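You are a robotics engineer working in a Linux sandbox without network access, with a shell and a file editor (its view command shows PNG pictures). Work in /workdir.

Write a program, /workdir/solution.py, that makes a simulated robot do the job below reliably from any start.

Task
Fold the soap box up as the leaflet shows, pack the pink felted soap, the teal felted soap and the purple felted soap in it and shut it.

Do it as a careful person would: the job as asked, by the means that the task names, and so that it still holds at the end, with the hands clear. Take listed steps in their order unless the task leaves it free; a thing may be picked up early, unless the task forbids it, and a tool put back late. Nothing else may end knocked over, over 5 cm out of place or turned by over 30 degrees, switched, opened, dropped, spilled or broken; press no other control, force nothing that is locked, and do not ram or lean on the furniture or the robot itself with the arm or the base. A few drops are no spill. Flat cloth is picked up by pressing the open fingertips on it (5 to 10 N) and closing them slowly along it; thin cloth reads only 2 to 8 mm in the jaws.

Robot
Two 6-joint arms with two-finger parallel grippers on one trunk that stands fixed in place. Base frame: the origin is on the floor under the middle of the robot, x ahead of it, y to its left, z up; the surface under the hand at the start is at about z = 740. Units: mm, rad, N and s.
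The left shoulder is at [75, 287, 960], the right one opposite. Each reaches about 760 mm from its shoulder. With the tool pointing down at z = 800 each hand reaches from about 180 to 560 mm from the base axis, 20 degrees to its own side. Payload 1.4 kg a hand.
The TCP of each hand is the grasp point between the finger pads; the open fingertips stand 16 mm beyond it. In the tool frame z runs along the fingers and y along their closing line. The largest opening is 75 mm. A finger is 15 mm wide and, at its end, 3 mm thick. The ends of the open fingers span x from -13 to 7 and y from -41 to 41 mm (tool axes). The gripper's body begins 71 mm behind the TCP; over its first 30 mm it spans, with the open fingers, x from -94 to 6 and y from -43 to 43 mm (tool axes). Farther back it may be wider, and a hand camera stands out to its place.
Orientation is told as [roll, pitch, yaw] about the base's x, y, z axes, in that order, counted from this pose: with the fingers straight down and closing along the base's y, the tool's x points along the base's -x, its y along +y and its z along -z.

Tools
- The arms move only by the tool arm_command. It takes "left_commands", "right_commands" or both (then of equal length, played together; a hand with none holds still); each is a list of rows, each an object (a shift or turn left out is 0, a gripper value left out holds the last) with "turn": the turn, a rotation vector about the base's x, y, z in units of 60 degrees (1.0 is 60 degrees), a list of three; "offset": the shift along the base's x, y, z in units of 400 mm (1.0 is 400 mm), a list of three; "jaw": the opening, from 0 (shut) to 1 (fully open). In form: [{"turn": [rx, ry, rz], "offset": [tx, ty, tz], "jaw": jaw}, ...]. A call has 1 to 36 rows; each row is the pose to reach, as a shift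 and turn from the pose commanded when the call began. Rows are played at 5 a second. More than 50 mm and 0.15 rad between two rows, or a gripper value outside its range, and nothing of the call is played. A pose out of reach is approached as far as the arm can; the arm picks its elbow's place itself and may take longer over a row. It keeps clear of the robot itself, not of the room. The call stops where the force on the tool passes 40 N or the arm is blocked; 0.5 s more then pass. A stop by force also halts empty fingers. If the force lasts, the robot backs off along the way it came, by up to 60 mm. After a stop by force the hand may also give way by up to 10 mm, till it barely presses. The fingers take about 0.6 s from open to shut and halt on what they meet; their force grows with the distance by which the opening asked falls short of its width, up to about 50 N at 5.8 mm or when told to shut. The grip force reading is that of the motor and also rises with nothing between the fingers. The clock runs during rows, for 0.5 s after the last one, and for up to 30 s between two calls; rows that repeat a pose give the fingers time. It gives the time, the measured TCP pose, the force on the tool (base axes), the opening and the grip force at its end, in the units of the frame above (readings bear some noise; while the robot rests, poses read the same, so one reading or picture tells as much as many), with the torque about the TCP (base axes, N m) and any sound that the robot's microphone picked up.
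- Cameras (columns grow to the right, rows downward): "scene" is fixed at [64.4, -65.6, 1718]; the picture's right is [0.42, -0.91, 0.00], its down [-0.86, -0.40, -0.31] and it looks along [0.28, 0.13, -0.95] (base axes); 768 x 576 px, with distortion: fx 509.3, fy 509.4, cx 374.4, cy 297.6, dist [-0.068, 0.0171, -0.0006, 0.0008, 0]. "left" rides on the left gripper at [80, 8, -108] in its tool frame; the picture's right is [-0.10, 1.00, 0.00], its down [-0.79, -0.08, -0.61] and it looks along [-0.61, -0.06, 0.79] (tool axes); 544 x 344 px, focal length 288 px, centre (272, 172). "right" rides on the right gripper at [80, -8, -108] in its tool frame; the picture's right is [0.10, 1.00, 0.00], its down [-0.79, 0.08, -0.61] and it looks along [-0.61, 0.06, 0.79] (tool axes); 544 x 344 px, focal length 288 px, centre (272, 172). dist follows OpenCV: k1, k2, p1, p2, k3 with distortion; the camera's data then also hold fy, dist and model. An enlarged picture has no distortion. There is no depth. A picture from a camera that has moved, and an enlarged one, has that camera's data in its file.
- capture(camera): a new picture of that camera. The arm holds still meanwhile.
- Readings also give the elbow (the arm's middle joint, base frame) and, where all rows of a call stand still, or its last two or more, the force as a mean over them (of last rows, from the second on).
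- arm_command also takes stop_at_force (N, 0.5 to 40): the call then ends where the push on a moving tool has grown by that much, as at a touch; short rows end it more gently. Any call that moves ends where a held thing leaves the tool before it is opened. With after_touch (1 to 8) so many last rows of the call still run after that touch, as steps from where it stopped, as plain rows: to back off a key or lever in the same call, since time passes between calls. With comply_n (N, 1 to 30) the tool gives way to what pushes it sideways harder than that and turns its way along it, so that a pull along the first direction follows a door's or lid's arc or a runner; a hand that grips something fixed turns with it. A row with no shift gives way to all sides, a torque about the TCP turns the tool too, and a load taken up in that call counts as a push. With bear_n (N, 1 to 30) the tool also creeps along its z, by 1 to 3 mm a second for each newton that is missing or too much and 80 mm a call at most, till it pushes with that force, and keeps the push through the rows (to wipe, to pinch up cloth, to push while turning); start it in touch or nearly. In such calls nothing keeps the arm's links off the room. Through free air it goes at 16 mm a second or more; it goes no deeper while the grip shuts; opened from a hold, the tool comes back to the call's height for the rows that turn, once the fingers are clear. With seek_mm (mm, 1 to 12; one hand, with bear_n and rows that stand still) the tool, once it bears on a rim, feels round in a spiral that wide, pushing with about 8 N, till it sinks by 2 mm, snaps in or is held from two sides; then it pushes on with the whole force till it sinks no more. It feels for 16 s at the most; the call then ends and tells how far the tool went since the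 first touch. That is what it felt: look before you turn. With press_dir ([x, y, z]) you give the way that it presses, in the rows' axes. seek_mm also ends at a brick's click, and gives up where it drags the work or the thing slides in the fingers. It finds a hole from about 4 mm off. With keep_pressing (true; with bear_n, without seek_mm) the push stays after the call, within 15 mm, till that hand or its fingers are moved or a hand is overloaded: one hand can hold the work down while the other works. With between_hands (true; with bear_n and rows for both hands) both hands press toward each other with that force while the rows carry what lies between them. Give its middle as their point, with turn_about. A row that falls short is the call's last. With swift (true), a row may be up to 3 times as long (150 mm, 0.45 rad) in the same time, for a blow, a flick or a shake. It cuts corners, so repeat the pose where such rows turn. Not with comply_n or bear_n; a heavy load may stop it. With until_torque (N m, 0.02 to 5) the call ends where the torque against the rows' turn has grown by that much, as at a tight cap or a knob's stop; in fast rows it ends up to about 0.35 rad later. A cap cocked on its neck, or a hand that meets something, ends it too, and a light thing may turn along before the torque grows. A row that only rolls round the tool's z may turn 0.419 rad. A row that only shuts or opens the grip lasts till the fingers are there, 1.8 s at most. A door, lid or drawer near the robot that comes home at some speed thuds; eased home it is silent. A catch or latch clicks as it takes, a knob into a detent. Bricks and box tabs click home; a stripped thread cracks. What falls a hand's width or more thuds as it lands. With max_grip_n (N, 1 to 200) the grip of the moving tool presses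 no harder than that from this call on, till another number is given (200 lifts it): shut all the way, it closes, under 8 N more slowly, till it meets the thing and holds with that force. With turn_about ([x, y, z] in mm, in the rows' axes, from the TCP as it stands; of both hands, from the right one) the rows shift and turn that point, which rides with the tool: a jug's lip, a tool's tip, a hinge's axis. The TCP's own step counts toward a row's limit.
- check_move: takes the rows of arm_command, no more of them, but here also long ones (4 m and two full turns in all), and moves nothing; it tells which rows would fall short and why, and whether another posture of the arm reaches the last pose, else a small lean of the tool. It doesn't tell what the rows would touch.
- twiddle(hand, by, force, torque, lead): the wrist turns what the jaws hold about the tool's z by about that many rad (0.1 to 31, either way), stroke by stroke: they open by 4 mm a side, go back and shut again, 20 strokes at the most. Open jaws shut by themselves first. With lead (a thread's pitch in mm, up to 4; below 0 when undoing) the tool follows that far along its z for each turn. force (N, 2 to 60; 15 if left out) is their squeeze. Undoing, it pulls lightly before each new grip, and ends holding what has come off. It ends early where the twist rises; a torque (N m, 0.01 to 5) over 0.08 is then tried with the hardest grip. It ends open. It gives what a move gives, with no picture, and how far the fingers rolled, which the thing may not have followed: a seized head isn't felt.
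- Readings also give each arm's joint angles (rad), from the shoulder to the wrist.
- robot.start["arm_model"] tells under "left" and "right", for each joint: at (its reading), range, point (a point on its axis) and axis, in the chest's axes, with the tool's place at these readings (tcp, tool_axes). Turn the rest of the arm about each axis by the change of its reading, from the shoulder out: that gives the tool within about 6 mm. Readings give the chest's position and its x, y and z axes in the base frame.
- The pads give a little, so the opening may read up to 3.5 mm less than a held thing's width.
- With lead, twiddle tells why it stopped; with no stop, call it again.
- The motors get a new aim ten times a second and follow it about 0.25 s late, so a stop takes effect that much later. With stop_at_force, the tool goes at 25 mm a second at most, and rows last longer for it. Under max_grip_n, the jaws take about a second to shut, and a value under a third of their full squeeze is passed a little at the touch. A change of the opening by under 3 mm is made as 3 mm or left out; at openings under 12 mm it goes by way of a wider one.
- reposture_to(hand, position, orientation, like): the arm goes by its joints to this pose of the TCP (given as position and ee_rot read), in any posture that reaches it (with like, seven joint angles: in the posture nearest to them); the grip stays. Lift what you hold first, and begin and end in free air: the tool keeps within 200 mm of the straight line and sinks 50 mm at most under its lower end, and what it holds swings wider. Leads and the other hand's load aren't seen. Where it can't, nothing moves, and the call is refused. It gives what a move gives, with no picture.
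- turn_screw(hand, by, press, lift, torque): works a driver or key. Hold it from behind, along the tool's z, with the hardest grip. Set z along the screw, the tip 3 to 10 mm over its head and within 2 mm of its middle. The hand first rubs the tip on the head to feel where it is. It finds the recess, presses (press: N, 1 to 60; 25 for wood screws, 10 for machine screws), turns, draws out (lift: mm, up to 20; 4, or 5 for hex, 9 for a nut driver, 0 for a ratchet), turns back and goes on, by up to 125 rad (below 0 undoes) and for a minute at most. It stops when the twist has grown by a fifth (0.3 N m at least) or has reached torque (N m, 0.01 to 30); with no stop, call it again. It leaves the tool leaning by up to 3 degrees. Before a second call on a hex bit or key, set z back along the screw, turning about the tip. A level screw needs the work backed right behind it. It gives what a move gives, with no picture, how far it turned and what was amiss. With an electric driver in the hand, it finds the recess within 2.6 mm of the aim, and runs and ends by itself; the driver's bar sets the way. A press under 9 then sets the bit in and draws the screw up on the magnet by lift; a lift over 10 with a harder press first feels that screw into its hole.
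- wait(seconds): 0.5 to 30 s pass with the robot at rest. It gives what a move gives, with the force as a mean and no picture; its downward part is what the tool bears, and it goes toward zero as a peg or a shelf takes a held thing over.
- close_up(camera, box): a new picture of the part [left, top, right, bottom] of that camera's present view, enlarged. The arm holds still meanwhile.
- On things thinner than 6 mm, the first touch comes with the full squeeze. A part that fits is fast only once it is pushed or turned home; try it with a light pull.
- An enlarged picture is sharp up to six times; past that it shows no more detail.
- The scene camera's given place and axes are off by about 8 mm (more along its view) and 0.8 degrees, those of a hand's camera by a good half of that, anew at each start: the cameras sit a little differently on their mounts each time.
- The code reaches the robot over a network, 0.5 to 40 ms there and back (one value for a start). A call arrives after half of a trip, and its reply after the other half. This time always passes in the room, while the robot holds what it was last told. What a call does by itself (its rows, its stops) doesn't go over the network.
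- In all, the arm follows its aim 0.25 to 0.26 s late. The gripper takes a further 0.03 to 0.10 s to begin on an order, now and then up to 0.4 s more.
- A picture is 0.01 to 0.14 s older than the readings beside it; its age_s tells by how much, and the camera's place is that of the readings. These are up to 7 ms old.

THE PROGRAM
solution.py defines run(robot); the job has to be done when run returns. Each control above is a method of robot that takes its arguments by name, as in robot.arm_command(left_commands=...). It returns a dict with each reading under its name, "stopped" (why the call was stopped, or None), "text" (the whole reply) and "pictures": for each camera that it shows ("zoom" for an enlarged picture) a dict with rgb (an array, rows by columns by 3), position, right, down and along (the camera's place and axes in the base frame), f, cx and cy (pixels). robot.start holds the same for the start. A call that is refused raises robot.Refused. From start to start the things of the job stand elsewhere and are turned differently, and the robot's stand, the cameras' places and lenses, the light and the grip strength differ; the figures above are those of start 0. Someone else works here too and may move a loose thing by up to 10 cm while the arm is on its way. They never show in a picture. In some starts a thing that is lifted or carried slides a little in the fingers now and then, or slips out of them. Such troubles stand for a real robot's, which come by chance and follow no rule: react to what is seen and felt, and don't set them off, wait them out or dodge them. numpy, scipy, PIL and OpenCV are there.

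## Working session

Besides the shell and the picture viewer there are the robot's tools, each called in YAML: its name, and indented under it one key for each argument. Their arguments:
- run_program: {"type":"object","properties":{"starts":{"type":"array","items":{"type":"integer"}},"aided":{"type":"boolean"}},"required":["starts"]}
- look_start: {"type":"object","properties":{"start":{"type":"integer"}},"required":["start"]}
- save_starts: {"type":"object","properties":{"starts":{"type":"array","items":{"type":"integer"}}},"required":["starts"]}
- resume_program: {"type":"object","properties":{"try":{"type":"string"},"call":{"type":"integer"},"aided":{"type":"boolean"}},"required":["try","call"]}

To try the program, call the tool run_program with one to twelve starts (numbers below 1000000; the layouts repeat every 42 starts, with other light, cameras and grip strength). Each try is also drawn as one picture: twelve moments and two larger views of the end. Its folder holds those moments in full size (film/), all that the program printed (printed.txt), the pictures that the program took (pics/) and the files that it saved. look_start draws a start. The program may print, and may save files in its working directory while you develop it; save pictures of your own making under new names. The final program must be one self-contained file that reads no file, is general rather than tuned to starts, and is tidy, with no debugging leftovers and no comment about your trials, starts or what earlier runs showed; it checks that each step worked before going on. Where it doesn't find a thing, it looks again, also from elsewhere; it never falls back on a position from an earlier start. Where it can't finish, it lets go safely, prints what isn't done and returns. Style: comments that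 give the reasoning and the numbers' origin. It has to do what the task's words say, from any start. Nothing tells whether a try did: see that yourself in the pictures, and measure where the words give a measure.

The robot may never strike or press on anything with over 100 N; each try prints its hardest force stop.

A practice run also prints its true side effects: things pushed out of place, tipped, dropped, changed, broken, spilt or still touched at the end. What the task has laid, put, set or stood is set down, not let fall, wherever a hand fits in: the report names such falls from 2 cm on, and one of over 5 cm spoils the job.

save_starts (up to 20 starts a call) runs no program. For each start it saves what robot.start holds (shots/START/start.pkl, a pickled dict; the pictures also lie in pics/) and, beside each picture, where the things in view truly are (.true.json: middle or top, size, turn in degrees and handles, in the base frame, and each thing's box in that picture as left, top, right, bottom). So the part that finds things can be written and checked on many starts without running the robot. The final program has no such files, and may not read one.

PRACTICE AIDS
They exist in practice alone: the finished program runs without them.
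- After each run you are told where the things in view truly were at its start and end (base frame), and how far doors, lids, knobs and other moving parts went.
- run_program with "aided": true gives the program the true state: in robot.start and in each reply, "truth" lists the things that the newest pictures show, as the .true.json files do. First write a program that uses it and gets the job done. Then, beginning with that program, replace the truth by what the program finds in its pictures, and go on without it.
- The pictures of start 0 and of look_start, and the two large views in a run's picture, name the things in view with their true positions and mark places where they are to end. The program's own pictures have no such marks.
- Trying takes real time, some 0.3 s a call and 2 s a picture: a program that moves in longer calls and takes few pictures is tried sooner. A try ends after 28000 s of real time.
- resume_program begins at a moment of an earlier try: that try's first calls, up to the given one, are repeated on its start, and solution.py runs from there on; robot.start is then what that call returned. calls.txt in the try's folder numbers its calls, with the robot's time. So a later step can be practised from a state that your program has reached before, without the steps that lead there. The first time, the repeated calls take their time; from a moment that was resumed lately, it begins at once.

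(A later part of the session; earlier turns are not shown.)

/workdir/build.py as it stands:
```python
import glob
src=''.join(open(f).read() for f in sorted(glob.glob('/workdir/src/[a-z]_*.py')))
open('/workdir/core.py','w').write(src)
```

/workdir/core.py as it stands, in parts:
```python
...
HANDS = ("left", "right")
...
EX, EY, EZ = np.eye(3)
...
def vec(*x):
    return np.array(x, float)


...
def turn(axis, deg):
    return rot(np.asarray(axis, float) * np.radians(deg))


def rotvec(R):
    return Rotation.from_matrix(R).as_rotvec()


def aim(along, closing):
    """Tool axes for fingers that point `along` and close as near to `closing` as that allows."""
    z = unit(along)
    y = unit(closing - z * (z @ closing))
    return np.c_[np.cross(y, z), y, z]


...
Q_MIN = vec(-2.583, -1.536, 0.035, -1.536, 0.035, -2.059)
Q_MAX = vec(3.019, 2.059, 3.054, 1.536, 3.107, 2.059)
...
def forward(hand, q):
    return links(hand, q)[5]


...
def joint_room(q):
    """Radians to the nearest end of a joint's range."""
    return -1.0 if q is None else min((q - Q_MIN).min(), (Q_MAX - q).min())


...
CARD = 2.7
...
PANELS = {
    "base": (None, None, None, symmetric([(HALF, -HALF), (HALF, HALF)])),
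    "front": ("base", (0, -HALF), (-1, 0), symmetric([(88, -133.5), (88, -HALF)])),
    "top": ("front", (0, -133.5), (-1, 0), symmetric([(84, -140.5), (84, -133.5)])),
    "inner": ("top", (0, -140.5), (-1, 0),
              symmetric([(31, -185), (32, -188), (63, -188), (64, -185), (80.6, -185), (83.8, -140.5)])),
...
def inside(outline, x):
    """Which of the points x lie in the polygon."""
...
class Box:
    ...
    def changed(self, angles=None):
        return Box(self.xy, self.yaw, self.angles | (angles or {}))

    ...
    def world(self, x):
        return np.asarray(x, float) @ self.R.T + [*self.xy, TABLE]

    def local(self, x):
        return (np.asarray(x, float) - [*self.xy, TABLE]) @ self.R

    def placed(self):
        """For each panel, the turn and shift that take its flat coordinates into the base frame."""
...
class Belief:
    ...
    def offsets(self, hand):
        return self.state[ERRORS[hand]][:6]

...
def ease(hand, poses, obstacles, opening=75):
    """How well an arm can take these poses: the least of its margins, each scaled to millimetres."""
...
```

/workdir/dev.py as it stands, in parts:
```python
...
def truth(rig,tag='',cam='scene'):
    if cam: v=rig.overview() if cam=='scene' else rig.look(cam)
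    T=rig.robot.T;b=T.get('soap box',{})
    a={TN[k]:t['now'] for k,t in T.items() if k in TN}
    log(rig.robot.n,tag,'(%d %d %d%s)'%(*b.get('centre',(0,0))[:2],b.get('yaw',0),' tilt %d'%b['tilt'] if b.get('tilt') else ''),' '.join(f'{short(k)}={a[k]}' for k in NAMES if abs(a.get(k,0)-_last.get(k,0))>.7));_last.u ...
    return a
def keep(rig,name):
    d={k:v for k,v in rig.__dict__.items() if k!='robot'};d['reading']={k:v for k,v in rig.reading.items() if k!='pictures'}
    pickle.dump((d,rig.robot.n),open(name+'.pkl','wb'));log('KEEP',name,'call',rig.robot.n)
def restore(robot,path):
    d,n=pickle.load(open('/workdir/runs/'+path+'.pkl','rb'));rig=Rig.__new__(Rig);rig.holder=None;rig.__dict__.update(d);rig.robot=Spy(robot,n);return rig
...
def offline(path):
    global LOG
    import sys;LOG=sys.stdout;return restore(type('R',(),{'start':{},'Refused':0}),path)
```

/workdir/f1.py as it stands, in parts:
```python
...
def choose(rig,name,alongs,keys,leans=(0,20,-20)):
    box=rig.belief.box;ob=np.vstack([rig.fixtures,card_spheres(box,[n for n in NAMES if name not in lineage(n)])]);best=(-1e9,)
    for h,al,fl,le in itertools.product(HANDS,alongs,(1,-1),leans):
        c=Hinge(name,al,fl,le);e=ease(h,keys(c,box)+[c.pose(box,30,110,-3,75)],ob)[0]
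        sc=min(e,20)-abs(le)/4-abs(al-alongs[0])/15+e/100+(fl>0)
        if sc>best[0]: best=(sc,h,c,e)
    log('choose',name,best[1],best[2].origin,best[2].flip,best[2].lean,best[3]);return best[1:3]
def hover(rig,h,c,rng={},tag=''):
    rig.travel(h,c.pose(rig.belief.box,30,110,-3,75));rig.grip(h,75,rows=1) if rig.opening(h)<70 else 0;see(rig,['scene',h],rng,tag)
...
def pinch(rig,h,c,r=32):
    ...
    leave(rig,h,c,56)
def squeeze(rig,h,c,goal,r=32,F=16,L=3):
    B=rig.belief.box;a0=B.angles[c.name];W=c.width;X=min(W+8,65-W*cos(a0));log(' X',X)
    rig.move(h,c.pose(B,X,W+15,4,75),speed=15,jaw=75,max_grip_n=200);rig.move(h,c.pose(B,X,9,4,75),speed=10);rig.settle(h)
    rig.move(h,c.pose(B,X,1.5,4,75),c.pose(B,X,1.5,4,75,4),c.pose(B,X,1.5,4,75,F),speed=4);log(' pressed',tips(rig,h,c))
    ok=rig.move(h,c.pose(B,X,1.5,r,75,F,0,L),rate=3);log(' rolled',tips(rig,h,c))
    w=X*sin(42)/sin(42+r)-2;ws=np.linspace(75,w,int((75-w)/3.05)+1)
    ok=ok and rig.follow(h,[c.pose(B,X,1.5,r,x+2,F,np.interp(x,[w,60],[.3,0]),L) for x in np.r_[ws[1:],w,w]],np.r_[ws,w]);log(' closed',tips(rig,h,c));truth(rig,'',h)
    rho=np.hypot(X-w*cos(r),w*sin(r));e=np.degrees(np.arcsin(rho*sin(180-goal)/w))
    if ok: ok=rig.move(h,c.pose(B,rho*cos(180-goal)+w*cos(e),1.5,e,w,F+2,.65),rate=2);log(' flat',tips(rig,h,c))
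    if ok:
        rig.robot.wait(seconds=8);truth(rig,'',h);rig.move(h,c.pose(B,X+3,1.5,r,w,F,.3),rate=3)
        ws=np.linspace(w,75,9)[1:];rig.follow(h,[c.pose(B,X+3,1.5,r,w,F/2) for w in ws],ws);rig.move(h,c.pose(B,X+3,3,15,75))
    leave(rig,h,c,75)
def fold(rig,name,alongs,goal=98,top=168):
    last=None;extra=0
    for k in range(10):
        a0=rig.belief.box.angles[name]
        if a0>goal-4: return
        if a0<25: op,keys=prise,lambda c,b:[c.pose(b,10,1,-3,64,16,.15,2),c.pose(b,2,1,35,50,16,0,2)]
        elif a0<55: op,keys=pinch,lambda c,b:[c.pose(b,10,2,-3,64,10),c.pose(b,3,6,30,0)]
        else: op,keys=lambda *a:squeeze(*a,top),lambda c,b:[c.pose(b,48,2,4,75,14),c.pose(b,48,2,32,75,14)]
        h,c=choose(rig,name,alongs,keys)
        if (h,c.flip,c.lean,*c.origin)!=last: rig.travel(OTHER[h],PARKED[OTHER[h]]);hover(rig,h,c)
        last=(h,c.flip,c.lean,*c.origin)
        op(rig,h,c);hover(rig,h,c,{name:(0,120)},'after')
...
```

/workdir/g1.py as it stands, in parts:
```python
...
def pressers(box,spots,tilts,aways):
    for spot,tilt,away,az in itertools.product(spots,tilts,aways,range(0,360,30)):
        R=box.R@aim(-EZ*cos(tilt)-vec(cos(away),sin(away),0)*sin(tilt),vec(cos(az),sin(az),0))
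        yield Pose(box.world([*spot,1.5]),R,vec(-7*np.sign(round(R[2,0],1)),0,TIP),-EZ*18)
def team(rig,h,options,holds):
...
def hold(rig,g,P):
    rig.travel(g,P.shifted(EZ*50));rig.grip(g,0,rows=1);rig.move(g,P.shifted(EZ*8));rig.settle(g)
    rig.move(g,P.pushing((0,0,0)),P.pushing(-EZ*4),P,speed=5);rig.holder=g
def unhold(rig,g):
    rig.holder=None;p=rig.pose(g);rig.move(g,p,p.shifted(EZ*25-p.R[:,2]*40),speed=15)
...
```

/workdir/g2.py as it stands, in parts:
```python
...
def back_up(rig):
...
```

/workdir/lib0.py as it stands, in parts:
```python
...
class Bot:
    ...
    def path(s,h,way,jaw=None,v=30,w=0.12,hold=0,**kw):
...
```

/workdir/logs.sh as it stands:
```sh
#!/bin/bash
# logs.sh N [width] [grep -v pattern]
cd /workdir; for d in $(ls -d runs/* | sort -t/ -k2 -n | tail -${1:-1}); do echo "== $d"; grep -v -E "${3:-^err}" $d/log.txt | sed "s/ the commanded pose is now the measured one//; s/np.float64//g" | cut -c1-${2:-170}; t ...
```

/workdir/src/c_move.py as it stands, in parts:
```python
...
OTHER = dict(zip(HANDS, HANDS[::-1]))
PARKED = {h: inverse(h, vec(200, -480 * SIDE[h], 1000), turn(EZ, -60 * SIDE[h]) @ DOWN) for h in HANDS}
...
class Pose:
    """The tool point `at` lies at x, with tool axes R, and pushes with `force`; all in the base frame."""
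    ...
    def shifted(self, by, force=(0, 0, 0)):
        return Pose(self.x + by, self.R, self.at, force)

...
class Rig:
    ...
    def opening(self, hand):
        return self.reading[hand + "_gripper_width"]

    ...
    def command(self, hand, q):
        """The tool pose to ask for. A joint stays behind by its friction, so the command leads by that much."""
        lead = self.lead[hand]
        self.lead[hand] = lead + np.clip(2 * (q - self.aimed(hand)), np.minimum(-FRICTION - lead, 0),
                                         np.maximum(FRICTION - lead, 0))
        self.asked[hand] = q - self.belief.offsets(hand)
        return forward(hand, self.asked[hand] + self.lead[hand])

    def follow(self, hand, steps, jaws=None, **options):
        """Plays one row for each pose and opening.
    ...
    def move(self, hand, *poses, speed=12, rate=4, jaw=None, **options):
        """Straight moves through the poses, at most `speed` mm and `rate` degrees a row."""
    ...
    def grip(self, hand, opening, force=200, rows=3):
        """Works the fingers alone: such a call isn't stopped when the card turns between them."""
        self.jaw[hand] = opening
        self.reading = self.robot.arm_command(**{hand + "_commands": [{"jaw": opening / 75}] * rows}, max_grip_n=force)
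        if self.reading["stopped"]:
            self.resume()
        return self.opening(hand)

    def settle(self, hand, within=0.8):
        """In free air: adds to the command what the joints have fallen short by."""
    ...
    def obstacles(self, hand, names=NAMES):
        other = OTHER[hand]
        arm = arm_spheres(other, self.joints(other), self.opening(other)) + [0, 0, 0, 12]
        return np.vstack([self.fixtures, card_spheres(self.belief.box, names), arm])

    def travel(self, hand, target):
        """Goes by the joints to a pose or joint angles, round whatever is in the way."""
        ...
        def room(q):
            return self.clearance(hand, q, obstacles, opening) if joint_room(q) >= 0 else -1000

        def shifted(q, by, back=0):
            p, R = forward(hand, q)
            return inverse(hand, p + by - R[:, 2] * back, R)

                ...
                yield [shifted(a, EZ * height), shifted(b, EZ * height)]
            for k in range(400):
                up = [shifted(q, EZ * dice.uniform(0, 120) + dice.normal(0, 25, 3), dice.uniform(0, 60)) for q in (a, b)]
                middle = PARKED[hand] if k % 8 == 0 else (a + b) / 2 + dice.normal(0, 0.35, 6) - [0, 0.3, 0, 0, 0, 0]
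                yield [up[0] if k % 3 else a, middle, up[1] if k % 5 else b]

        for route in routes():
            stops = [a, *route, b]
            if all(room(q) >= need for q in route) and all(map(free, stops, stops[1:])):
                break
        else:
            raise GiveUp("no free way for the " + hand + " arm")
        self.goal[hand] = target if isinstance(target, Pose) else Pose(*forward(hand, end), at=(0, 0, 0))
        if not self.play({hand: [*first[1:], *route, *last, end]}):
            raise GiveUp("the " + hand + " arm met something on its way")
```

```bash
cd /workdir
python3 - <<'E'
s=open('src/c_move.py').read()
s=s.replace("""        self.asked[hand] = q - self.belief.offsets(hand)
        return forward(hand, self.asked[hand] + self.lead[hand])""","""        order = np.clip(q - self.belief.offsets(hand) + self.lead[hand], Q_MIN + 0.01, Q_MAX - 0.01)
        self.asked[hand] = order - self.lead[hand]
        return forward(hand, order)""")
s=s.replace("if all(room(q) >= need for q in route) and","if all(joint_room(q) > 0.08 and room(q) >= need for q in route) and")
open('src/c_move.py','w').write(s)
E
python3 build.py
cat >> g2.py <<'E'
class Twist:
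    lean=0
    def __init__(s,name,flip,r=37,depth=20):
        par,pt,ax,ol=PANELS[name];ol=np.array(ol);s.name,s.flip,s.parent=name,flip,par
        s.out=np.cross(EZ,vec(*ax,0));s.up=abs(vec(*ax,0))*np.sign(ol.mean(0)@np.abs(ax))
        line=vec(*pt,0)+s.out*r+s.up*np.arange(0,340,.5)[:,None]
        s.origin=line[inside(ol,line[:,:2])][-1]-s.up*depth+EZ*CARD/2
    def pose(s,box,a,lift=0,extra={}):
        R,t=box.changed({s.name:a}|extra).placed()[s.name]
        return Pose(R@(s.origin+s.up*lift)+t,R@aim(-s.up,EZ*s.flip))
def twist(rig,name,top,h='left',holds=None):
    box=rig.belief.box;a0=box.angles[name];g=OTHER[h]
    opts=[(c,[c.pose(box,a) for a in np.linspace(a0,top,6)]+[c.pose(box,a0,60)],30) for c in (Twist(name,1),Twist(name,-1))]
    if rig.holder is None: c,P=team(rig,h,opts,holds)
    else:
        ob=rig.obstacles(h,['base']);es=[ease(h,o[1],ob,30)[0] for o in opts];c=opts[int(np.argmax(es))][0];log('ease',es)
    rig.travel(h,c.pose(box,a0,90));rig.grip(h,75,rows=1);see(rig,['scene',h]);B=rig.belief.box
    if rig.holder is None: hold(rig,g,Pose(B.world(box.local(P.x)),B.R@box.R.T@P.R,P.at,P.force))
    a0=B.angles[name]
    rig.move(h,c.pose(B,a0,35),speed=20,jaw=36,max_grip_n=200);rig.move(h,c.pose(B,a0));rig.settle(h,1.5)
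    rig.grip(h,0,rows=4);log(' pinch',rig.opening(h));truth(rig,'',h)
    arc=lambda a,b:[c.pose(B,x) for x in np.linspace(a,b,int(abs(b-a)/6)+2)[1:]]
    ok=rig.follow(h,arc(a0,top));P=rig.goal[h];p=rig.pose(h);log(' turned',ok,(p.x-P.x)@B.R,np.degrees(rotvec(p.R@P.R.T))@B.R,rig.opening(h));rig.robot.wait(seconds=6);truth(rig,'',h)
    if ok: ok=rig.follow(h,arc(top,.63*top-6))
    rig.grip(h,24);p=rig.pose(h);rig.move(h,p,p.shifted(-p.R[:,2]*70),speed=20,jaw=50);truth(rig,'done',h)
E
cat > solution.py <<'E'
import sys;sys.path.insert(0,'/workdir')
from g2 import *
def run(robot):
    rig=restore(robot,'056_start25/prised');box=rig.belief.box
    twist(rig,'far back ear',155,'left',pressers(box,[(0,-25),(-30,-25),(30,-25)],(25,35),(240,270,300)))
    twist(rig,'near back ear',155);unhold(rig,'right');rig.travel('right',PARKED['right']);see(rig,['scene']);keep(rig,'ears')
    if min(rig.belief.angles[n+' back ear'] for n in('far','near'))<85: return
    back_up(rig);keep(rig,'laid')
E
cat > e24.py <<'E'
from g2 import *
rig=offline('056_start25/prised');box=rig.belief.box
for name in ('far back ear','near back ear','far front ear','near front ear'):
  for h in HANDS:
    print(name,h,[[round(ease(h,[c.pose(box,a) for a in np.linspace(a0,155,6)],rig.fixtures,30)[0]) for c in (Twist(name,1),Twist(name,-1))] for a0 in (0,70)],Twist(name,1).origin)
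name='far back ear';opts=[(c,[c.pose(box,a) for a in np.linspace(70,155,6)],30) for c in (Twist(name,1),Twist(name,-1))]
team(rig,'left',opts,pressers(box,[(0,-25),(-30,-25),(30,-25)],(25,35),(240,270,300)))
E
python3 e24.py
```

```text
far back ear left [[-1000, 51], [-1000, 51]] [109.5 120.2   1.4]
far back ear right [[-1000, -1000], [-1000, -1000]] [109.5 120.2   1.4]
near back ear left [[-1000, 83], [-1000, 83]] [-109.5  120.2    1.4]
near back ear right [[-1000, -1000], [-1000, -1000]] [-109.5  120.2    1.4]
far front ear left [[36, -1000], [84, -1000]] [ 111.  -120.2    1.4]
far front ear right [[-1000, -1000], [-1000, -1000]] [ 111.  -120.2    1.4]
near front ear left [[64, -1000], [62, -1000]] [-111.  -120.2    1.4]
near front ear right [[-1000, -1000], [-1000, -1000]] [-111.  -120.2    1.4]
team 1 73 2.8 -1 0 [109.5 120.2   1.4] [-30.  -25.    1.5] [ 0.3  0.5 -0.8] [ 0.5 -0.8 -0.3]
```

resume_program:
  try: "056_start25"
  call: 463
  aided: true

```text
start 25: the program crashed; ended at 802 s after 36 calls; force stops 0; side effects: soap box is still touched; soap box left back ear is still touched; picture: runs/057_start25/film.png
truly, at the start (base frame, mm): soap box middle [388.0, 188.0, 741.0], turned -5.0 degrees; pink felted soap middle [485.0, -131.0, 755.0], turned -97.0 degrees; soap box inside top [388.0, 190.0, 743.0], turned -5.0 degrees; teal felted soap middle [569.0, -140.0, 755.0], turned -97.0 degrees; purple felted soap middle [654.0, -150.0, 755.0], turned -97.0 degrees; soap box left front ear middle [268.0, 87.0, 741.0], turned to -0.0 degrees (shut 90.0, open 0.0); soap box left side middle [278.0, 199.0, 741.0], turned to 0.0 degrees (shut 90.0, open 0.0); soap box front wall middle [377.0, 79.0, 741.0], turned to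 -0.0 degrees (shut 90.0, open 0.0); soap box wall top middle [375.0, 52.0, 741.0], turned to -0.0 degrees (shut 90.0, open 0.0); soap box inner wall middle [372.0, 26.0, 741.0], turned to 0.0 degrees (shut 90.0, open 0.0); soap box left back ear middle [289.0, 308.0, 741.0], turned to 0.0 degrees (shut 90.0, open 0.0); soap box right front ear middle [487.0, 66.0, 741.0], turned to -0.0 degrees (shut 90.0, open 0.0); soap box back wall middle [398.0, 298.0, 741.0], turned to -0.0 degrees (shut 90.0, open 0.0); soap box right side middle [497.0, 178.0, 741.0], turned to 0.0 degrees (shut 90.0, open 0.0); soap box right back ear middle [508.0, 287.0, 741.0], turned to 0.0 degrees (shut 90.0, open 0.0); soap box left lid wing middle [309.0, 415.0, 741.0], turned to 0.0 degrees (shut 90.0, open 0.0)
truly, at the end (base frame, mm): soap box middle [391.0, 184.0, 741.0], turned -16.0 degrees; pink felted soap middle [485.0, -131.0, 755.0], turned -97.0 degrees; soap box inside top [391.0, 186.0, 743.0], turned -16.0 degrees; teal felted soap middle [569.0, -140.0, 755.0], turned -97.0 degrees; purple felted soap middle [654.0, -150.0, 755.0], turned -97.0 degrees; soap box left back ear middle [342.0, 264.0, 765.0], turned to 136.4 degrees (shut 90.0, open 0.0); soap box left side middle [307.0, 208.0, 765.0], turned to 88.9 degrees (shut 90.0, open 0.0); soap box inner wall middle [369.0, 107.0, 766.0], turned to 91.8 degrees (shut 90.0, open 0.0); soap box front wall middle [367.0, 101.0, 765.0], turned to 89.4 degrees (shut 90.0, open 0.0); soap box wall top middle [368.0, 104.0, 789.0], turned to 87.3 degrees (shut 90.0, open 0.0); soap box back wall middle [421.0, 290.0, 741.0], turned to 0.0 degrees (shut 90.0, open 0.0); soap box right back ear middle [472.0, 250.0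, 765.0], turned to 84.0 degrees (shut 90.0, open 0.0); soap box right side middle [474.0, 160.0, 765.0], turned to 89.0 degrees (shut 90.0, open 0.0); soap box left lid wing middle [354.0, 422.0, 742.0], turned to 0.1 degrees (shut 90.0, open 0.0); soap box lid middle [450.0, 391.0, 742.0], turned to -0.0 degrees (shut 90.0, open 0.0); soap box right lid wing middle [547.0, 366.0, 742.0], turned to 0.1 degrees (shut 90.0, open 0.0)
truly, parts that move: soap box left front ear turns from 90 (shut) to 0 (open) degrees: -0 at the start, -0 to 90 on the way, 89.6 at the end; soap box left side turns from 90 (shut) to 0 (open) degrees: 0 at the start, 0 to 89.3 on the way, 88.9 at the end; soap box front wall turns from 90 (shut) to 0 (open) degrees: -0 at the start, -0 to 90.5 on the way, 89.4 at the end; soap box wall top turns from 90 (shut) to 0 (open) degrees: -0 at the start, -0 to 90.1 on the way, 87.3 at the end; soap box inner wall turns from 90 (shut) to 0 (open) degrees: 0 at the start, 0 to 119.9 on the way, 91.8 at the end; soap box left back ear turns from 90 (shut) to 0 (open) degrees: 0 at the start, 0 to 136.4 on the way, 136.4 at the end; soap box right front ear turns from 90 (shut) to 0 (open) degrees: -0 at the start, -0 to 89.6 on the way, 89.6 at the end; soap box back wall turns from 90 (shut) to 0 (open) degrees: -0 at the start, -0.1 to -0 on the way, 0 at the end
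Traceback (most recent call last):
  File "solution.py", line 6, in run
    twist(rig,'near back ear',155);unhold(rig,'right');rig.travel('right',PARKED['right']);see(rig,['scene']);keep(rig,'ears')
    ~~~~~^^^^^^^^^^^^^^^^^^^^^^^^^
  File "/workdir/g2.py", line 48, in twist
    ok=rig.follow(h,arc(a0,top));P=rig.goal[h];p=rig.pose(h);log(' turned',ok,(p.x-P.x)@B.R,np.degrees(rotvec(p.R@P.R.T))@B.R,rig.opening(h));rig.robot.wait(seconds=6);truth(rig,'',h)
  File "/workdir/core.py", line 736, in follow
    return self.play(paths, None if jaws is None else {hand: np.clip(jaws, 0, 75)}, **options)
           ~~~~~~~~~^^^^^^^^^^^^^^^^^^^^^^^^^^^^^^^^^^^^^^^^^^^^^^^^^^^^^^^^^^^^^^^^^^^^^^^^^^
  File "/workdir/core.py", line 708, in play
    raise GiveUp("a row fell short")
core.GiveUp: a row fell short
```

```bash
cd /workdir; ./logs.sh 1 220 'pressed|near \['
```

```text
== runs/057_start25
team 1 73 2.7 -1 0 [109.5 120.2   1.4] [-30.  -25.    1.5] [ 0.3  0.5 -0.8] [ 0.5 -0.8 -0.3]
467  (395 187 -10) front=89.4 top=88.8 inner=90.3 flap=30.4 far=89.2 FFE=89.6 FBE=67.1 near=89.2 NBE=74.3
   seen [400.3 189.9] -9.4 {} [ 882. 1041.]
 pinch 2.1
482  (395 187 -10) NFE=89.6
 turned True [-8.2  4.2 -1.2] [ 0.9  0.3 -8.8] 2.7
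485  (395 187 -8) top=88.0 inner=91.2 FBE=142.6
489 done (395 187 -8) top=87.3 FBE=84.0
ease [-1000, (-54.59510615539691)]
493  (395 187 -8) 
   seen [400.3 188.8] -8.4 {} [ 804. 1306.]
 pinch 1.9
498  (395 187 -8) 
  TEXT 499 ['left hand out of reach, approached as far as the arm can: row 14 (row 14: the arm would meet the other arm; short by 5.0 mm and 0.14 rad)']
           ~~~~~~~~~^^^^^^^^^^^^^^^^^^^^^^^^^^^^^^^^^^^^^^^^^^^^^^^^^^^^^^^^^^^^^^^^^^^^^^^^^^
  File "/workdir/core.py", line 708, in play
    raise GiveUp("a row fell short")
core.GiveUp: a row fell short
```

```bash
cd /workdir; python3 - <<'E'
s=open('g2.py').read()
s=s.replace("r=37,depth=20","r=40,depth=14").replace("truth(rig,'done',h)","truth(rig,'done',h);unhold(rig,g);rig.travel(g,PARKED[g])")
open('g2.py','w').write(s)
E
cat > solution.py <<'E'
import sys;sys.path.insert(0,'/workdir')
from g2 import *
def run(robot):
    rig=restore(robot,'056_start25/prised');box=rig.belief.box
    for n,u in(('far',-1),('near',1)):
        twist(rig,n+' back ear',160,'left',pressers(box,[(0,-25),(30*u,-25),(50*u,-25)],(25,35),(240,270,300)))
    see(rig,['scene']);keep(rig,'ears')
    if min(rig.belief.angles[n+' back ear'] for n in('far','near'))<85: return
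    back_up(rig);keep(rig,'laid')
E
cat > e24.py <<'E'
from g2 import *
rig=offline('056_start25/prised');box=rig.belief.box
for n,u in(('far',-1),('near',1)):
  name=n+' back ear';opts=[(c,[c.pose(box,a) for a in np.linspace(70,160,6)],30) for c in (Twist(name,1),Twist(name,-1))]
  team(rig,'left',opts,pressers(box,[(0,-25),(30*u,-25),(50*u,-25)],(25,35),(240,270,300)))
E
python3 e24.py
```

```text
team 1 80 -4.6 -1 0 [114.  123.2   1.4] [-50.  -25.    1.5] [ 0.   0.6 -0.8] [ 0.4 -0.7 -0.5]
team 1 59 -1.9 -1 0 [-114.   123.2    1.4] [ 30.  -25.    1.5] [ 0.   0.4 -0.9] [-1.  0. -0.]
```

resume_program:
  try: "056_start25"
  call: 463
  aided: true

```text
start 25: the program ran to its end; ended at 941 s after 97 calls; force stops 0; side effects: none; picture: runs/058_start25/film.png
truly, at the start (base frame, mm): soap box middle [388.0, 188.0, 741.0], turned -5.0 degrees; pink felted soap middle [485.0, -131.0, 755.0], turned -97.0 degrees; soap box inside top [388.0, 190.0, 743.0], turned -5.0 degrees; teal felted soap middle [569.0, -140.0, 755.0], turned -97.0 degrees; purple felted soap middle [654.0, -150.0, 755.0], turned -97.0 degrees; soap box left front ear middle [268.0, 87.0, 741.0], turned to -0.0 degrees (shut 90.0, open 0.0); soap box left side middle [278.0, 199.0, 741.0], turned to 0.0 degrees (shut 90.0, open 0.0); soap box front wall middle [377.0, 79.0, 741.0], turned to -0.0 degrees (shut 90.0, open 0.0); soap box wall top middle [375.0, 52.0, 741.0], turned to -0.0 degrees (shut 90.0, open 0.0); soap box inner wall middle [372.0, 26.0, 741.0], turned to 0.0 degrees (shut 90.0, open 0.0); soap box left back ear middle [289.0, 308.0, 741.0], turned to 0.0 degrees (shut 90.0, open 0.0); soap box right front ear middle [487.0, 66.0,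 741.0], turned to -0.0 degrees (shut 90.0, open 0.0); soap box back wall middle [398.0, 298.0, 741.0], turned to -0.0 degrees (shut 90.0, open 0.0); soap box right side middle [497.0, 178.0, 741.0], turned to 0.0 degrees (shut 90.0, open 0.0); soap box right back ear middle [508.0, 287.0, 741.0], turned to 0.0 degrees (shut 90.0, open 0.0); soap box left lid wing middle [309.0, 415.0, 741.0], turned to 0.0 degrees (shut 90.0, open 0.0)
truly, at the end (base frame, mm): soap box middle [393.0, 187.0, 741.0], turned -10.0 degrees; pink felted soap middle [485.0, -131.0, 755.0], turned -97.0 degrees; soap box inside top [393.0, 188.0, 743.0], turned -10.0 degrees; teal felted soap middle [569.0, -140.0, 755.0], turned -97.0 degrees; purple felted soap middle [654.0, -150.0, 755.0], turned -97.0 degrees; soap box lid flap middle [445.0, 483.0, 768.0], turned to 74.3 degrees (shut 90.0, open 0.0); soap box lid middle [430.0, 399.0, 746.0], turned to 2.2 degrees (shut 90.0, open 0.0); soap box left lid wing middle [332.0, 419.0, 747.0], turned to 1.4 degrees (shut 90.0, open 0.0); soap box right lid wing middle [530.0, 384.0, 746.0], turned to 0.1 degrees (shut 90.0, open 0.0); soap box back wall middle [412.0, 295.0, 742.0], turned to 0.6 degrees (shut 90.0, open 0.0); soap box right back ear middle [466.0, 257.0, 765.0], turned to 92.2 degrees (shut 90.0, open 0.0); soap box left back ear middle [347.0, 277.0, 765.0], turned to 94.6 degrees (shut 90.0, open 0.0); leaflet middle [693.0, 311.0, 888.0], turned -84.0 degrees; soap box right side middle [478.0, 172.0, 765.0], turned to 89.1 degrees (shut 90.0, open 0.0); soap box left side middle [307.0, 202.0, 765.0], turned to 89.0 degrees (shut 90.0, open 0.0); soap box wall top middle [378.0, 104.0, 789.0], turned to 88.6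 degrees (shut 90.0, open 0.0)
truly, parts that move: soap box left front ear turns from 90 (shut) to 0 (open) degrees: -0 at the start, -0 to 89.6 on the way, 89.6 at the end; soap box left side turns from 90 (shut) to 0 (open) degrees: 0 at the start, 0 to 89.2 on the way, 89 at the end; soap box front wall turns from 90 (shut) to 0 (open) degrees: -0 at the start, -0 to 89.4 on the way, 89.4 at the end; soap box wall top turns from 90 (shut) to 0 (open) degrees: -0 at the start, -0 to 88.8 on the way, 88.6 at the end; soap box inner wall turns from 90 (shut) to 0 (open) degrees: 0 at the start, 0 to 90.5 on the way, 90.5 at the end; soap box left back ear turns from 90 (shut) to 0 (open) degrees: 0 at the start, 0 to 160.2 on the way, 94.6 at the end; soap box right front ear turns from 90 (shut) to 0 (open) degrees: -0 at the start, -0 to 89.6 on the way, 89.6 at the end; soap box back wall turns from 90 (shut) to 0 (open) degrees: -0 at the start, -0 to 90.7 on the way, 0.6 at the end
```

```bash
cd /workdir; ./logs.sh 1 220 'pressed|near \[|seen'
```

```text
== runs/058_start25
team 1 80 -4.4 -1 0 [114.  123.2   1.4] [-50.  -25.    1.5] [ 0.   0.6 -0.8] [ 0.4 -0.7 -0.5]
467  (395 187 -10) front=89.4 top=88.8 inner=90.3 flap=30.4 far=89.2 FFE=89.6 FBE=67.1 near=89.2 NBE=74.3
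 pinch 2.1
479  (395 187 -10) NFE=89.6
 turned True [-2.1 -0.6 -0.5] [ 0.1 -0.1 -2.6] 2.1
482  (395 187 -10) FBE=156.5
486 done (395 187 -10) FBE=92.2
team 1 66 -3.8 -1 0 [-114.   123.2    1.4] [ 28.  -22.6   1.5] [ 0.   0.4 -0.9] [-1.  0. -0.]
492  (395 187 -10) 
 pinch 1.9
508  (396 187 -9) 
 turned True [ 2.2 -2.8  0.8] [-0.2 -0.5  0. ] 1.9
511  (396 187 -9) NBE=160.2
515 done (396 187 -9) NBE=94.6
518  (396 187 -9) 
KEEP ears call 518
team 2 60 -4.8 1 0 [ 0.  86.5  0. ] [-30.  -15.    1.5] [ 0.   0.5 -0.9] [ 1. -0.  0.]
522  (396 187 -9) 
 pinch [ 0.8  9.  -1.2  8.7  2.1 56.8]
539  (394 187 -10) flap=80.7 NW=1.5
541  (394 187 -10) back=40.6 lid=13.9 flap=41.6
 top [ 61.8 209.3   1.9]
544  (393 187 -10) back=90.6 lid=18.9 flap=-3.9
KEEP up call 544
546 down (393 187 -10 tilt 1) back=-0.0 lid=0.3 flap=88.4
549 rolled (393 187 -10 tilt 1) flap=128.9
560 laid (393 187 -10) lid=2.2 flap=74.3
KEEP laid call 560
```

```bash
cd /workdir
cat > e24.py <<'E'
from g2 import *
rig=offline('058_start25/up');box=rig.belief.box
for xy,yaw in (((393,187),-10),((380,130),0),((380,130),20),((420,100),-20)):
 for al in (50,60,75,90):
  b=Box(xy,yaw,box.angles|dict(back=min(al,85),lid=al-min(al,85),flap=10));o=[]
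  for name in ('far wing','near wing'):
    for fl in(1,-1):
        c=Twist(name,fl,28,14);ok=[a for a in range(0,170,5) if ease('left',[c.pose(b,a)],rig.fixtures,30)[0]>0]
        o.append((ok[0],ok[-1],len(ok)*5-5) if ok else None)
  print(xy,yaw,al,o)
E
python3 e24.py
```

```text
(393, 187) -10 50 [None, None, None, (30, 165, 135)]
(393, 187) -10 60 [None, None, (100, 165, 65), (0, 160, 160)]
(393, 187) -10 75 [(50, 140, 90), (75, 105, 30), (80, 165, 85), (0, 145, 145)]
(393, 187) -10 90 [(60, 165, 105), (60, 115, 55), (60, 165, 105), (0, 125, 125)]
(380, 130) 0 50 [(40, 165, 125), (50, 95, 45), (95, 165, 70), (0, 155, 155)]
(380, 130) 0 60 [(50, 165, 115), (20, 105, 85), (75, 165, 90), (0, 140, 140)]
(380, 130) 0 75 [(65, 165, 100), (0, 120, 120), (55, 165, 110), (0, 120, 120)]
(380, 130) 0 90 [(75, 165, 90), (50, 135, 85), (35, 165, 130), (0, 100, 100)]
(380, 130) 20 50 [(55, 165, 110), (0, 115, 115), (65, 130, 65), (55, 140, 85)]
(380, 130) 20 60 [(65, 165, 100), (0, 125, 125), (60, 165, 105), (45, 120, 75)]
(380, 130) 20 75 [(80, 165, 85), (0, 140, 140), (30, 165, 135), (30, 90, 60)]
(380, 130) 20 90 [(95, 165, 70), (0, 155, 155), (5, 165, 160), (0, 70, 70)]
(420, 100) -20 50 [None, None, None, None]
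(420, 100) -20 60 [None, None, (95, 165, 70), (0, 150, 150)]
(420, 100) -20 75 [None, None, (75, 165, 90), (0, 135, 135)]
(420, 100) -20 90 [None, (110, 120, 10), (60, 165, 105), (0, 120, 120)]
```

```bash
cd /workdir; python3 - <<'E'
s=open('f1.py').read()
q=s[s.index('def squeeze'):s.index('def fold')].replace('def squeeze','def flatten')
open('g2.py','a').write(q+'''
def crease(rig,name,alongs,r=45):
    last=None
    for k in range(6):
        a0=rig.belief.box.angles[name]
        if a0>60: return
        if a0<22: op,keys=prise,lambda c,b:[c.pose(b,10,1,-3,54,16,.15,2),c.pose(b,2,1,35,40,16,0,2)]
        else: op,keys=lambda *a:pinch(*a,r),lambda c,b:[c.pose(b,10,2,-3,54,10),c.pose(b,8,8,r,0)]
        h,c=choose(rig,name,alongs,keys,(0,20,-20,35,-35))
        if (h,c.flip,c.lean,*c.origin)!=last: rig.travel(OTHER[h],PARKED[OTHER[h]]);hover(rig,h,c)
        last=(h,c.flip,c.lean,*c.origin)
        op(rig,h,c);hover(rig,h,c,{name:(0,120)},'after')
def flat(rig,name,alongs,goal):
    h,c=choose(rig,name,alongs,lambda c,b:[c.pose(b,45,2,4,75,14),c.pose(b,45,2,32,75,14)],(0,20,-20,35,-35))
    hover(rig,h,c);flatten(rig,h,c,goal);hover(rig,h,c,{name:(0,120)},'flat')
''')
E
cat > e24.py <<'E'
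from g2 import *
rig=offline('058_start25/laid');box=rig.belief.box
for name in('near wing','far wing'):
  for r in(32,40,45,50): choose(rig,name,(225,200,250),lambda c,b:[c.pose(b,10,2,-3,54,10),c.pose(b,8,8,r,0)],(0,20,-20,35,-35))
  choose(rig,name,(225,200,250),lambda c,b:[c.pose(b,10,1,-3,54,16,.15,2),c.pose(b,2,1,35,40,16,0,2)],(0,20,-20,35,-35))
  choose(rig,name,(225,200,250),lambda c,b:[c.pose(b,45,2,4,75,14),c.pose(b,45,2,32,75,14)],(0,20,-20,35,-35))
for name in('near','far'):
  for r in(32,40,45,50): choose(rig,name,(0,),lambda c,b:[c.pose(b,10,2,-3,54,10),c.pose(b,8,8,r,0)],(0,20,-20,35,-35))
E
python3 e24.py
```

```text
choose near wing left [-82. 200.   0.] 1 -20 31.5
choose near wing left [-82. 200.   0.] 1 -20 19.6
choose near wing left [-82. 200.   0.] 1 -20 8.9
choose near wing left [-82. 200.   0.] 1 -35 0.7
choose near wing left [-82. 200.   0.] 1 -20 28.4
choose near wing left [-82. 225.   0.] 1 -20 25.8
choose far wing left [ 82. 200.   0.] 1 0 15.0
choose far wing left [ 82. 200.   0.] 1 0 15.0
choose far wing left [ 82. 200.   0.] 1 0 10.6
choose far wing left [ 82. 200.   0.] 1 0 2.8
choose far wing left [ 82. 200.   0.] 1 0 14.8
choose far wing left [ 82. 225.   0.] 1 0 25.2
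choose near left [-86.5   0.    0. ] 1 -20 25.5
choose near right [-86.5   0.    0. ] 1 -35 13.4
choose near left [-86.5   0.    0. ] -1 20 0.5
choose near left [-86.5   0.    0. ] 1 20 -23.9
choose far left [86.5  0.   0. ] -1 20 24.2
choose far left [86.5  0.   0. ] 1 -35 15.8
choose far left [86.5  0.   0. ] -1 0 2.7
choose far left [86.5  0.   0. ] 1 -20 3.9
```

```bash
cd /workdir; cat > solution.py <<'E'
import sys;sys.path.insert(0,'/workdir')
from g2 import *
def run(robot):
    rig=restore(robot,'058_start25/laid')
    flat(rig,'flap',(0,),170);keep(rig,'flap')
    for n in('near wing','far wing'): crease(rig,n,(215,200,230));keep(rig,n[:3])
E
```

```text
(no output)
```

resume_program:
  try: "058_start25"
  call: 560
  aided: true

```text
start 25: the program ran to its end; ended at 1183 s after 162 calls; force stops 0; side effects: none; picture: runs/059_start25/film.png
truly, at the start (base frame, mm): soap box middle [388.0, 188.0, 741.0], turned -5.0 degrees; pink felted soap middle [485.0, -131.0, 755.0], turned -97.0 degrees; soap box inside top [388.0, 190.0, 743.0], turned -5.0 degrees; teal felted soap middle [569.0, -140.0, 755.0], turned -97.0 degrees; purple felted soap middle [654.0, -150.0, 755.0], turned -97.0 degrees; soap box left front ear middle [268.0, 87.0, 741.0], turned to -0.0 degrees (shut 90.0, open 0.0); soap box left side middle [278.0, 199.0, 741.0], turned to 0.0 degrees (shut 90.0, open 0.0); soap box front wall middle [377.0, 79.0, 741.0], turned to -0.0 degrees (shut 90.0, open 0.0); soap box wall top middle [375.0, 52.0, 741.0], turned to -0.0 degrees (shut 90.0, open 0.0); soap box inner wall middle [372.0, 26.0, 741.0], turned to 0.0 degrees (shut 90.0, open 0.0); soap box left back ear middle [289.0, 308.0, 741.0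], turned to 0.0 degrees (shut 90.0, open 0.0); soap box right front ear middle [487.0, 66.0, 741.0], turned to -0.0 degrees (shut 90.0, open 0.0); soap box back wall middle [398.0, 298.0, 741.0], turned to -0.0 degrees (shut 90.0, open 0.0); soap box right side middle [497.0, 178.0, 741.0], turned to 0.0 degrees (shut 90.0, open 0.0); soap box right back ear middle [508.0, 287.0, 741.0], turned to 0.0 degrees (shut 90.0, open 0.0); soap box left lid wing middle [309.0, 415.0, 741.0], turned to 0.0 degrees (shut 90.0, open 0.0)
truly, at the end (base frame, mm): soap box middle [384.0, 189.0, 741.0], turned -13.0 degrees; pink felted soap middle [485.0, -131.0, 755.0], turned -97.0 degrees; soap box inside top [384.0, 190.0, 743.0], turned -13.0 degrees; teal felted soap middle [569.0, -140.0, 755.0], turned -97.0 degrees; purple felted soap middle [654.0, -150.0, 755.0], turned -97.0 degrees; soap box right lid wing middle [517.0, 379.0, 772.0], turned to 77.2 degrees (shut 90.0, open 0.0); soap box lid middle [433.0, 398.0, 754.0], turned to 2.7 degrees (shut 90.0, open 0.0); soap box lid flap middle [450.0, 473.0, 782.0], turned to 94.0 degrees (shut 90.0, open 0.0); soap box right back ear middle [461.0, 255.0, 765.0], turned to 91.8 degrees (shut 90.0, open 0.0); leaflet middle [693.0, 311.0, 888.0], turned -84.0 degrees; soap box back wall middle [409.0, 296.0, 743.0], turned to 3.8 degrees (shut 90.0, open 0.0); soap box left lid wing middle [349.0, 418.0, 772.0], turned to 77.1 degrees (shut 90.0, open 0.0); soap box left back ear middle [343.0, 281.0, 765.0], turned to 94.2 degrees (shut 90.0, open 0.0); soap box right side middle [469.0, 169.0, 765.0], turned to 89.1 degrees (shut 90.0, open 0.0); soap box left side middle [299.0, 208.0, 765.0], turned to 89.1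 degrees (shut 90.0, open 0.0); soap box wall top middle [365.0, 107.0, 789.0], turned to 88.5 degrees (shut 90.0, open 0.0)
truly, parts that move: soap box left front ear turns from 90 (shut) to 0 (open) degrees: -0 at the start, -0 to 89.6 on the way, 89.6 at the end; soap box left side turns from 90 (shut) to 0 (open) degrees: 0 at the start, 0 to 89.2 on the way, 89.1 at the end; soap box front wall turns from 90 (shut) to 0 (open) degrees: -0 at the start, -0 to 89.4 on the way, 89.4 at the end; soap box wall top turns from 90 (shut) to 0 (open) degrees: -0 at the start, -0 to 88.8 on the way, 88.5 at the end; soap box inner wall turns from 90 (shut) to 0 (open) degrees: 0 at the start, 0 to 90.6 on the way, 90.6 at the end; soap box left back ear turns from 90 (shut) to 0 (open) degrees: 0 at the start, 0 to 160.2 on the way, 94.2 at the end; soap box right front ear turns from 90 (shut) to 0 (open) degrees: -0 at the start, -0 to -0 on the way, -0 at the end; soap box back wall turns from 90 (shut) to 0 (open) degrees: -0 at the start, -0 to 90.7 on the way, 3.8 at the end
```

```bash
cd /workdir; ./logs.sh 1 160 'near \[|seen'
```

```text
== runs/059_start25
choose flap left [  0. 297.   0.] 1 0 38.7
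563  (393 187 -10) top=88.6 lid=2.2 flap=74.3 far=89.1 FBE=92.2 near=89.0 NBE=94.6 NW=1.4
 X 45.0
 pressed [ 43.7   4.1 -30.9   9.6  74.8   0. ]
 rolled [ 45.    6.4 -17.6  45.8  74.    0.1]
 closed [41.7  5.8 18.  20.5 27.9  0.3]
573  (393 187 -10 tilt 2) inner=90.5 lid=1.2 flap=140.5
 flat [40.8  5.1 13.2 10.8 28.2  0. ]
576  (393 187 -10 tilt 2) flap=158.2
585 flat (393 184 -10) back=1.1 lid=2.2 flap=94.2
KEEP flap call 585
choose near wing left [-82. 200.   0.] 1 -20 23.6
589  (393 184 -10) NFE=89.6
 pressed [  5.    4.5 -39.1   2.3  44.2   4.1]
 clamp 37.5 [  1.1   4.7 -37.5   3.   38.7   8. ]
 rolled [ -0.8   7.1 -30.2  28.3  36.3   0.1]
608 after (393 185 -10) NW=6.2
choose near wing left [-82. 200.   0.] 1 -20 22.4
 pressed [  3.9   4.4 -39.4   2.   43.4   1.3]
 clamp 37.3 [  1.2   4.1 -37.6   2.1  38.9   8.1]
 rolled [ -0.2   7.3 -30.8  29.2  37.6   2.1]
627 after (392 185 -10) back=1.9 NW=19.2
choose near wing left [-82. 200.   0.] 1 -20 21.5
 pressed [  4.6   4.1 -36.7   1.9  41.4   2.9]
 clamp 35.4 [  1.1   3.9 -35.5   2.2  36.6   7.1]
 rolled [ -0.1   7.6 -28.7  27.9  35.1   0. ]
646 after (391 185 -11) NW=30.6
choose near wing left [-82. 200.   0.] -1 0 -0.9
650  (391 185 -11) 
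 pinch [-5.2  7.9 -7.3  7.7  2.1 57.4]
 over [ 7.1  7.4  5.6  8.8  2.1 57.2]
667 after (389 186 -13) NW=77.3
KEEP nea call 667
choose far wing left [ 82. 200.   0.] 1 0 12.9
671  (389 186 -13) 
 pressed [  7.2   4.1 -36.9   1.3  44.2   3.5]
 clamp 37.5 [  3.2   4.7 -35.9   2.5  39.1  11. ]
 rolled [  2.1   5.9 -28.9  27.6  37.8   2.6]
690 after (386 186 -13) FW=19.1
choose far wing left [ 82. 200.   0.] 1 0 13.9
 pressed [  6.6   4.3 -35.2   1.8  41.9   4. ]
 clamp 35.4 [  3.4   4.  -33.2   1.9  36.6   9. ]
 rolled [  2.6   5.5 -26.   25.5  34.9   0.2]
705 after (385 186 -13) FW=31.4
choose far wing left [ 82. 200.   0.] 1 0 0.9
 pinch [-13.1  17.5 -15.2  17.3   2.1  57.2]
 over [15.1 11.6 13.6 13.1  2.1 56.9]
722 after (384 189 -13) back=3.8 FW=77.2
KEEP far call 722
```

```bash
cd /workdir
cat > e25.py <<'E'
from g2 import *
import json,glob
far=np.array([[3000.,0,0,1]])
for s in range(42):
    T={}
    for f in sorted(glob.glob(f'shots/{s}/pics/*.true.json')):
        d=json.load(open(f))
        for t in (d if isinstance(d,list) else d.get('things',d)): T[t['name']]=t
    o=[]
    for n in('pink','teal','purple'):
        t=T.get(n+' felted soap')
        if not t: o.append('?');continue
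        Rs=turn(EZ,t['yaw']);best=None
        for ro in(0,6,-6,12,-12,18,-18):
            for le in(0,15,-15,30,-30,42,-42):
                for h in HANDS[::-1]:
                  for fl in(1,-1):
                    R=Rs@turn(EX,ro)@turn(EY,le)@aim(-EZ,EY*fl);P=Pose([*t['centre'][:2],752],R,(0,0,8))
                    if best is None and ease(h,[P,P.shifted(EZ*40)],far,60)[0]>0: best=f'{h[0]}{ro},{le}'
        o.append(f"{t['centre'][0]:.0f},{t['centre'][1]:.0f},{t['yaw']%180:.0f} {best}")
    b=T['soap box'];tr=T.get('soap tray');lf=T.get('leaflet')
    print(s,'B',*np.int_(b['centre'][:2]),int(b['yaw']),'|',' | '.join(o),'| L',*(np.int_([*lf['centre'][:2],lf['yaw']]) if lf else ''))
E
python3 e25.py
```

```text
0 B 305 120 0 | 297,-177,89 r0,0 | 382,-178,89 r0,0 | 467,-179,89 r0,0 | L
1 B 519 224 12 | 481,-103,7 r0,0 | 492,-188,7 r0,0 | 503,-272,7 r0,0 | L
2 B 417 170 13 | 354,-104,177 r0,0 | 349,-188,177 r0,0 | 344,-273,177 r0,0 | L
3 B 380 135 21 | 326,-362,13 r0,0 | 308,-279,13 r0,0 | 289,-196,13 r0,0 | L
4 B 302 13 -21 | 301,-274,97 r0,0 | 386,-264,97 r0,0 | 470,-254,97 r0,0 | L
5 B 396 147 -29 | 349,-156,85 r0,0 | 434,-164,85 r0,0 | 519,-171,85 r0,0 | L
6 B 403 215 20 | 352,-141,112 r0,0 | 431,-108,112 r0,0 | 509,-76,112 r0,0 | L
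7 B 487 129 32 | 469,-190,96 r0,0 | 554,-181,96 r0,0 | 638,-172,96 r18,0 | L
8 B 384 -4 -4 | 686,-262,93 None | 601,-267,93 r-6,0 | 516,-272,93 r0,0 | L
9 B 351 162 -2 | 365,-110,76 r0,0 | 448,-131,76 r0,0 | 530,-152,76 r0,0 | L
10 B 384 286 -6 | 277,-59,98 r0,0 | 361,-46,98 r0,0 | 445,-34,98 r0,0 | L
11 B 545 94 29 | 507,-360,11 r0,0 | 492,-277,11 r0,0 | 476,-193,11 r0,0 | L
12 B 430 87 3 | 366,-332,0 r0,0 | 365,-247,0 r0,0 | 365,-162,0 r0,0 | L
13 B 420 207 7 | 362,-72,83 r0,0 | 446,-82,83 r0,0 | 531,-92,83 r0,15 | L
14 B 487 94 -12 | 407,-402,6 r0,0 | 398,-317,6 r0,0 | 390,-232,6 r0,0 | L
15 B 345 225 -24 | 300,-65,90 r0,0 | 385,-65,90 r0,0 | 470,-65,90 r0,0 | L
16 B 538 225 16 | 462,-111,84 r0,0 | 547,-120,84 r0,0 | 631,-129,84 r6,30 | L
17 B 477 161 7 | 679,-150,87 None | 594,-145,87 r0,-30 | 509,-140,87 r0,0 | L
18 B 376 223 6 | 392,-99,86 r0,0 | 477,-104,86 r0,0 | 562,-109,86 r0,0 | L 601 267 -90
19 B 413 176 -7 | 439,-92,161 r0,0 | 411,-172,161 r0,0 | 383,-252,161 r0,0 | L
20 B 387 31 33 | 250,-245,85 r0,0 | 335,-252,85 r0,0 | 420,-260,85 r0,0 | L
21 B 307 229 -4 | 302,-86,8 r0,0 | 314,-170,8 r0,0 | 325,-254,8 r0,0 | L
22 B 472 132 21 | 437,-185,161 r0,0 | 409,-266,161 r0,0 | 382,-346,161 r0,0 | L
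23 B 373 82 27 | 282,-200,174 r0,0 | 273,-284,174 r0,0 | 264,-369,174 r0,-15 | L
24 B 389 152 15 | 295,-86,159 r0,0 | 265,-165,159 r0,-15 | 235,-244,159 r0,-30 | L 600 202 -84
25 B 388 188 -5 | 485,-131,83 r0,0 | 569,-140,83 r0,0 | 654,-150,83 r12,30 | L
26 B 326 199 -13 | 384,-164,95 r0,0 | 468,-157,95 r0,0 | 553,-149,95 r0,0 | L
27 B 475 64 13 | 642,-252,89 r-18,0 | 557,-249,89 r0,0 | 472,-247,89 r0,0 | L
28 B 393 34 3 | 742,-239,96 None | 657,-248,96 r-18,0 | 573,-256,96 r0,0 | L
29 B 406 71 9 | 526,-221,77 r0,0 | 609,-240,77 r0,15 | 691,-259,77 None | L
30 B 346 91 2 | 259,-189,83 r0,0 | 343,-200,83 r0,0 | 427,-211,83 r0,0 | L
31 B 363 178 -10 | 452,-161,97 r0,0 | 537,-151,97 r0,0 | 621,-140,97 r12,0 | L
32 B 350 131 1 | 482,-149,86 r0,0 | 398,-144,86 r0,0 | 313,-138,86 r0,0 | L
33 B 429 10 -19 | 515,-318,91 r0,0 | 600,-316,91 r6,0 | 685,-314,91 None | L
34 B 384 141 9 | 308,-156,15 r0,0 | 330,-239,15 r0,0 | 352,-321,15 r0,0 | L
35 B 421 87 14 | 425,-246,60 r0,0 | 351,-204,60 r0,0 | 278,-162,60 r0,0 | L
36 B 423 169 26 | 416,-116,172 r0,0 | 405,-201,172 r0,0 | 394,-285,172 r0,0 | L
37 B 422 200 9 | 514,-90,82 r0,0 | 430,-78,82 r0,0 | 346,-66,82 r0,0 | L 650 205 -91
38 B 407 160 40 | 302,-121,80 r0,0 | 385,-136,80 r0,0 | 469,-151,80 r0,0 | L
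39 B 448 188 7 | 385,-114,81 r0,0 | 469,-126,81 r0,0 | 553,-139,81 r0,0 | L
40 B 418 165 11 | 532,-182,97 r0,0 | 448,-192,97 r0,0 | 364,-202,97 r0,0 | L
41 B 467 166 2 | 458,-163,95 r0,0 | 542,-155,95 r0,0 | 627,-147,95 r12,15 | L
```

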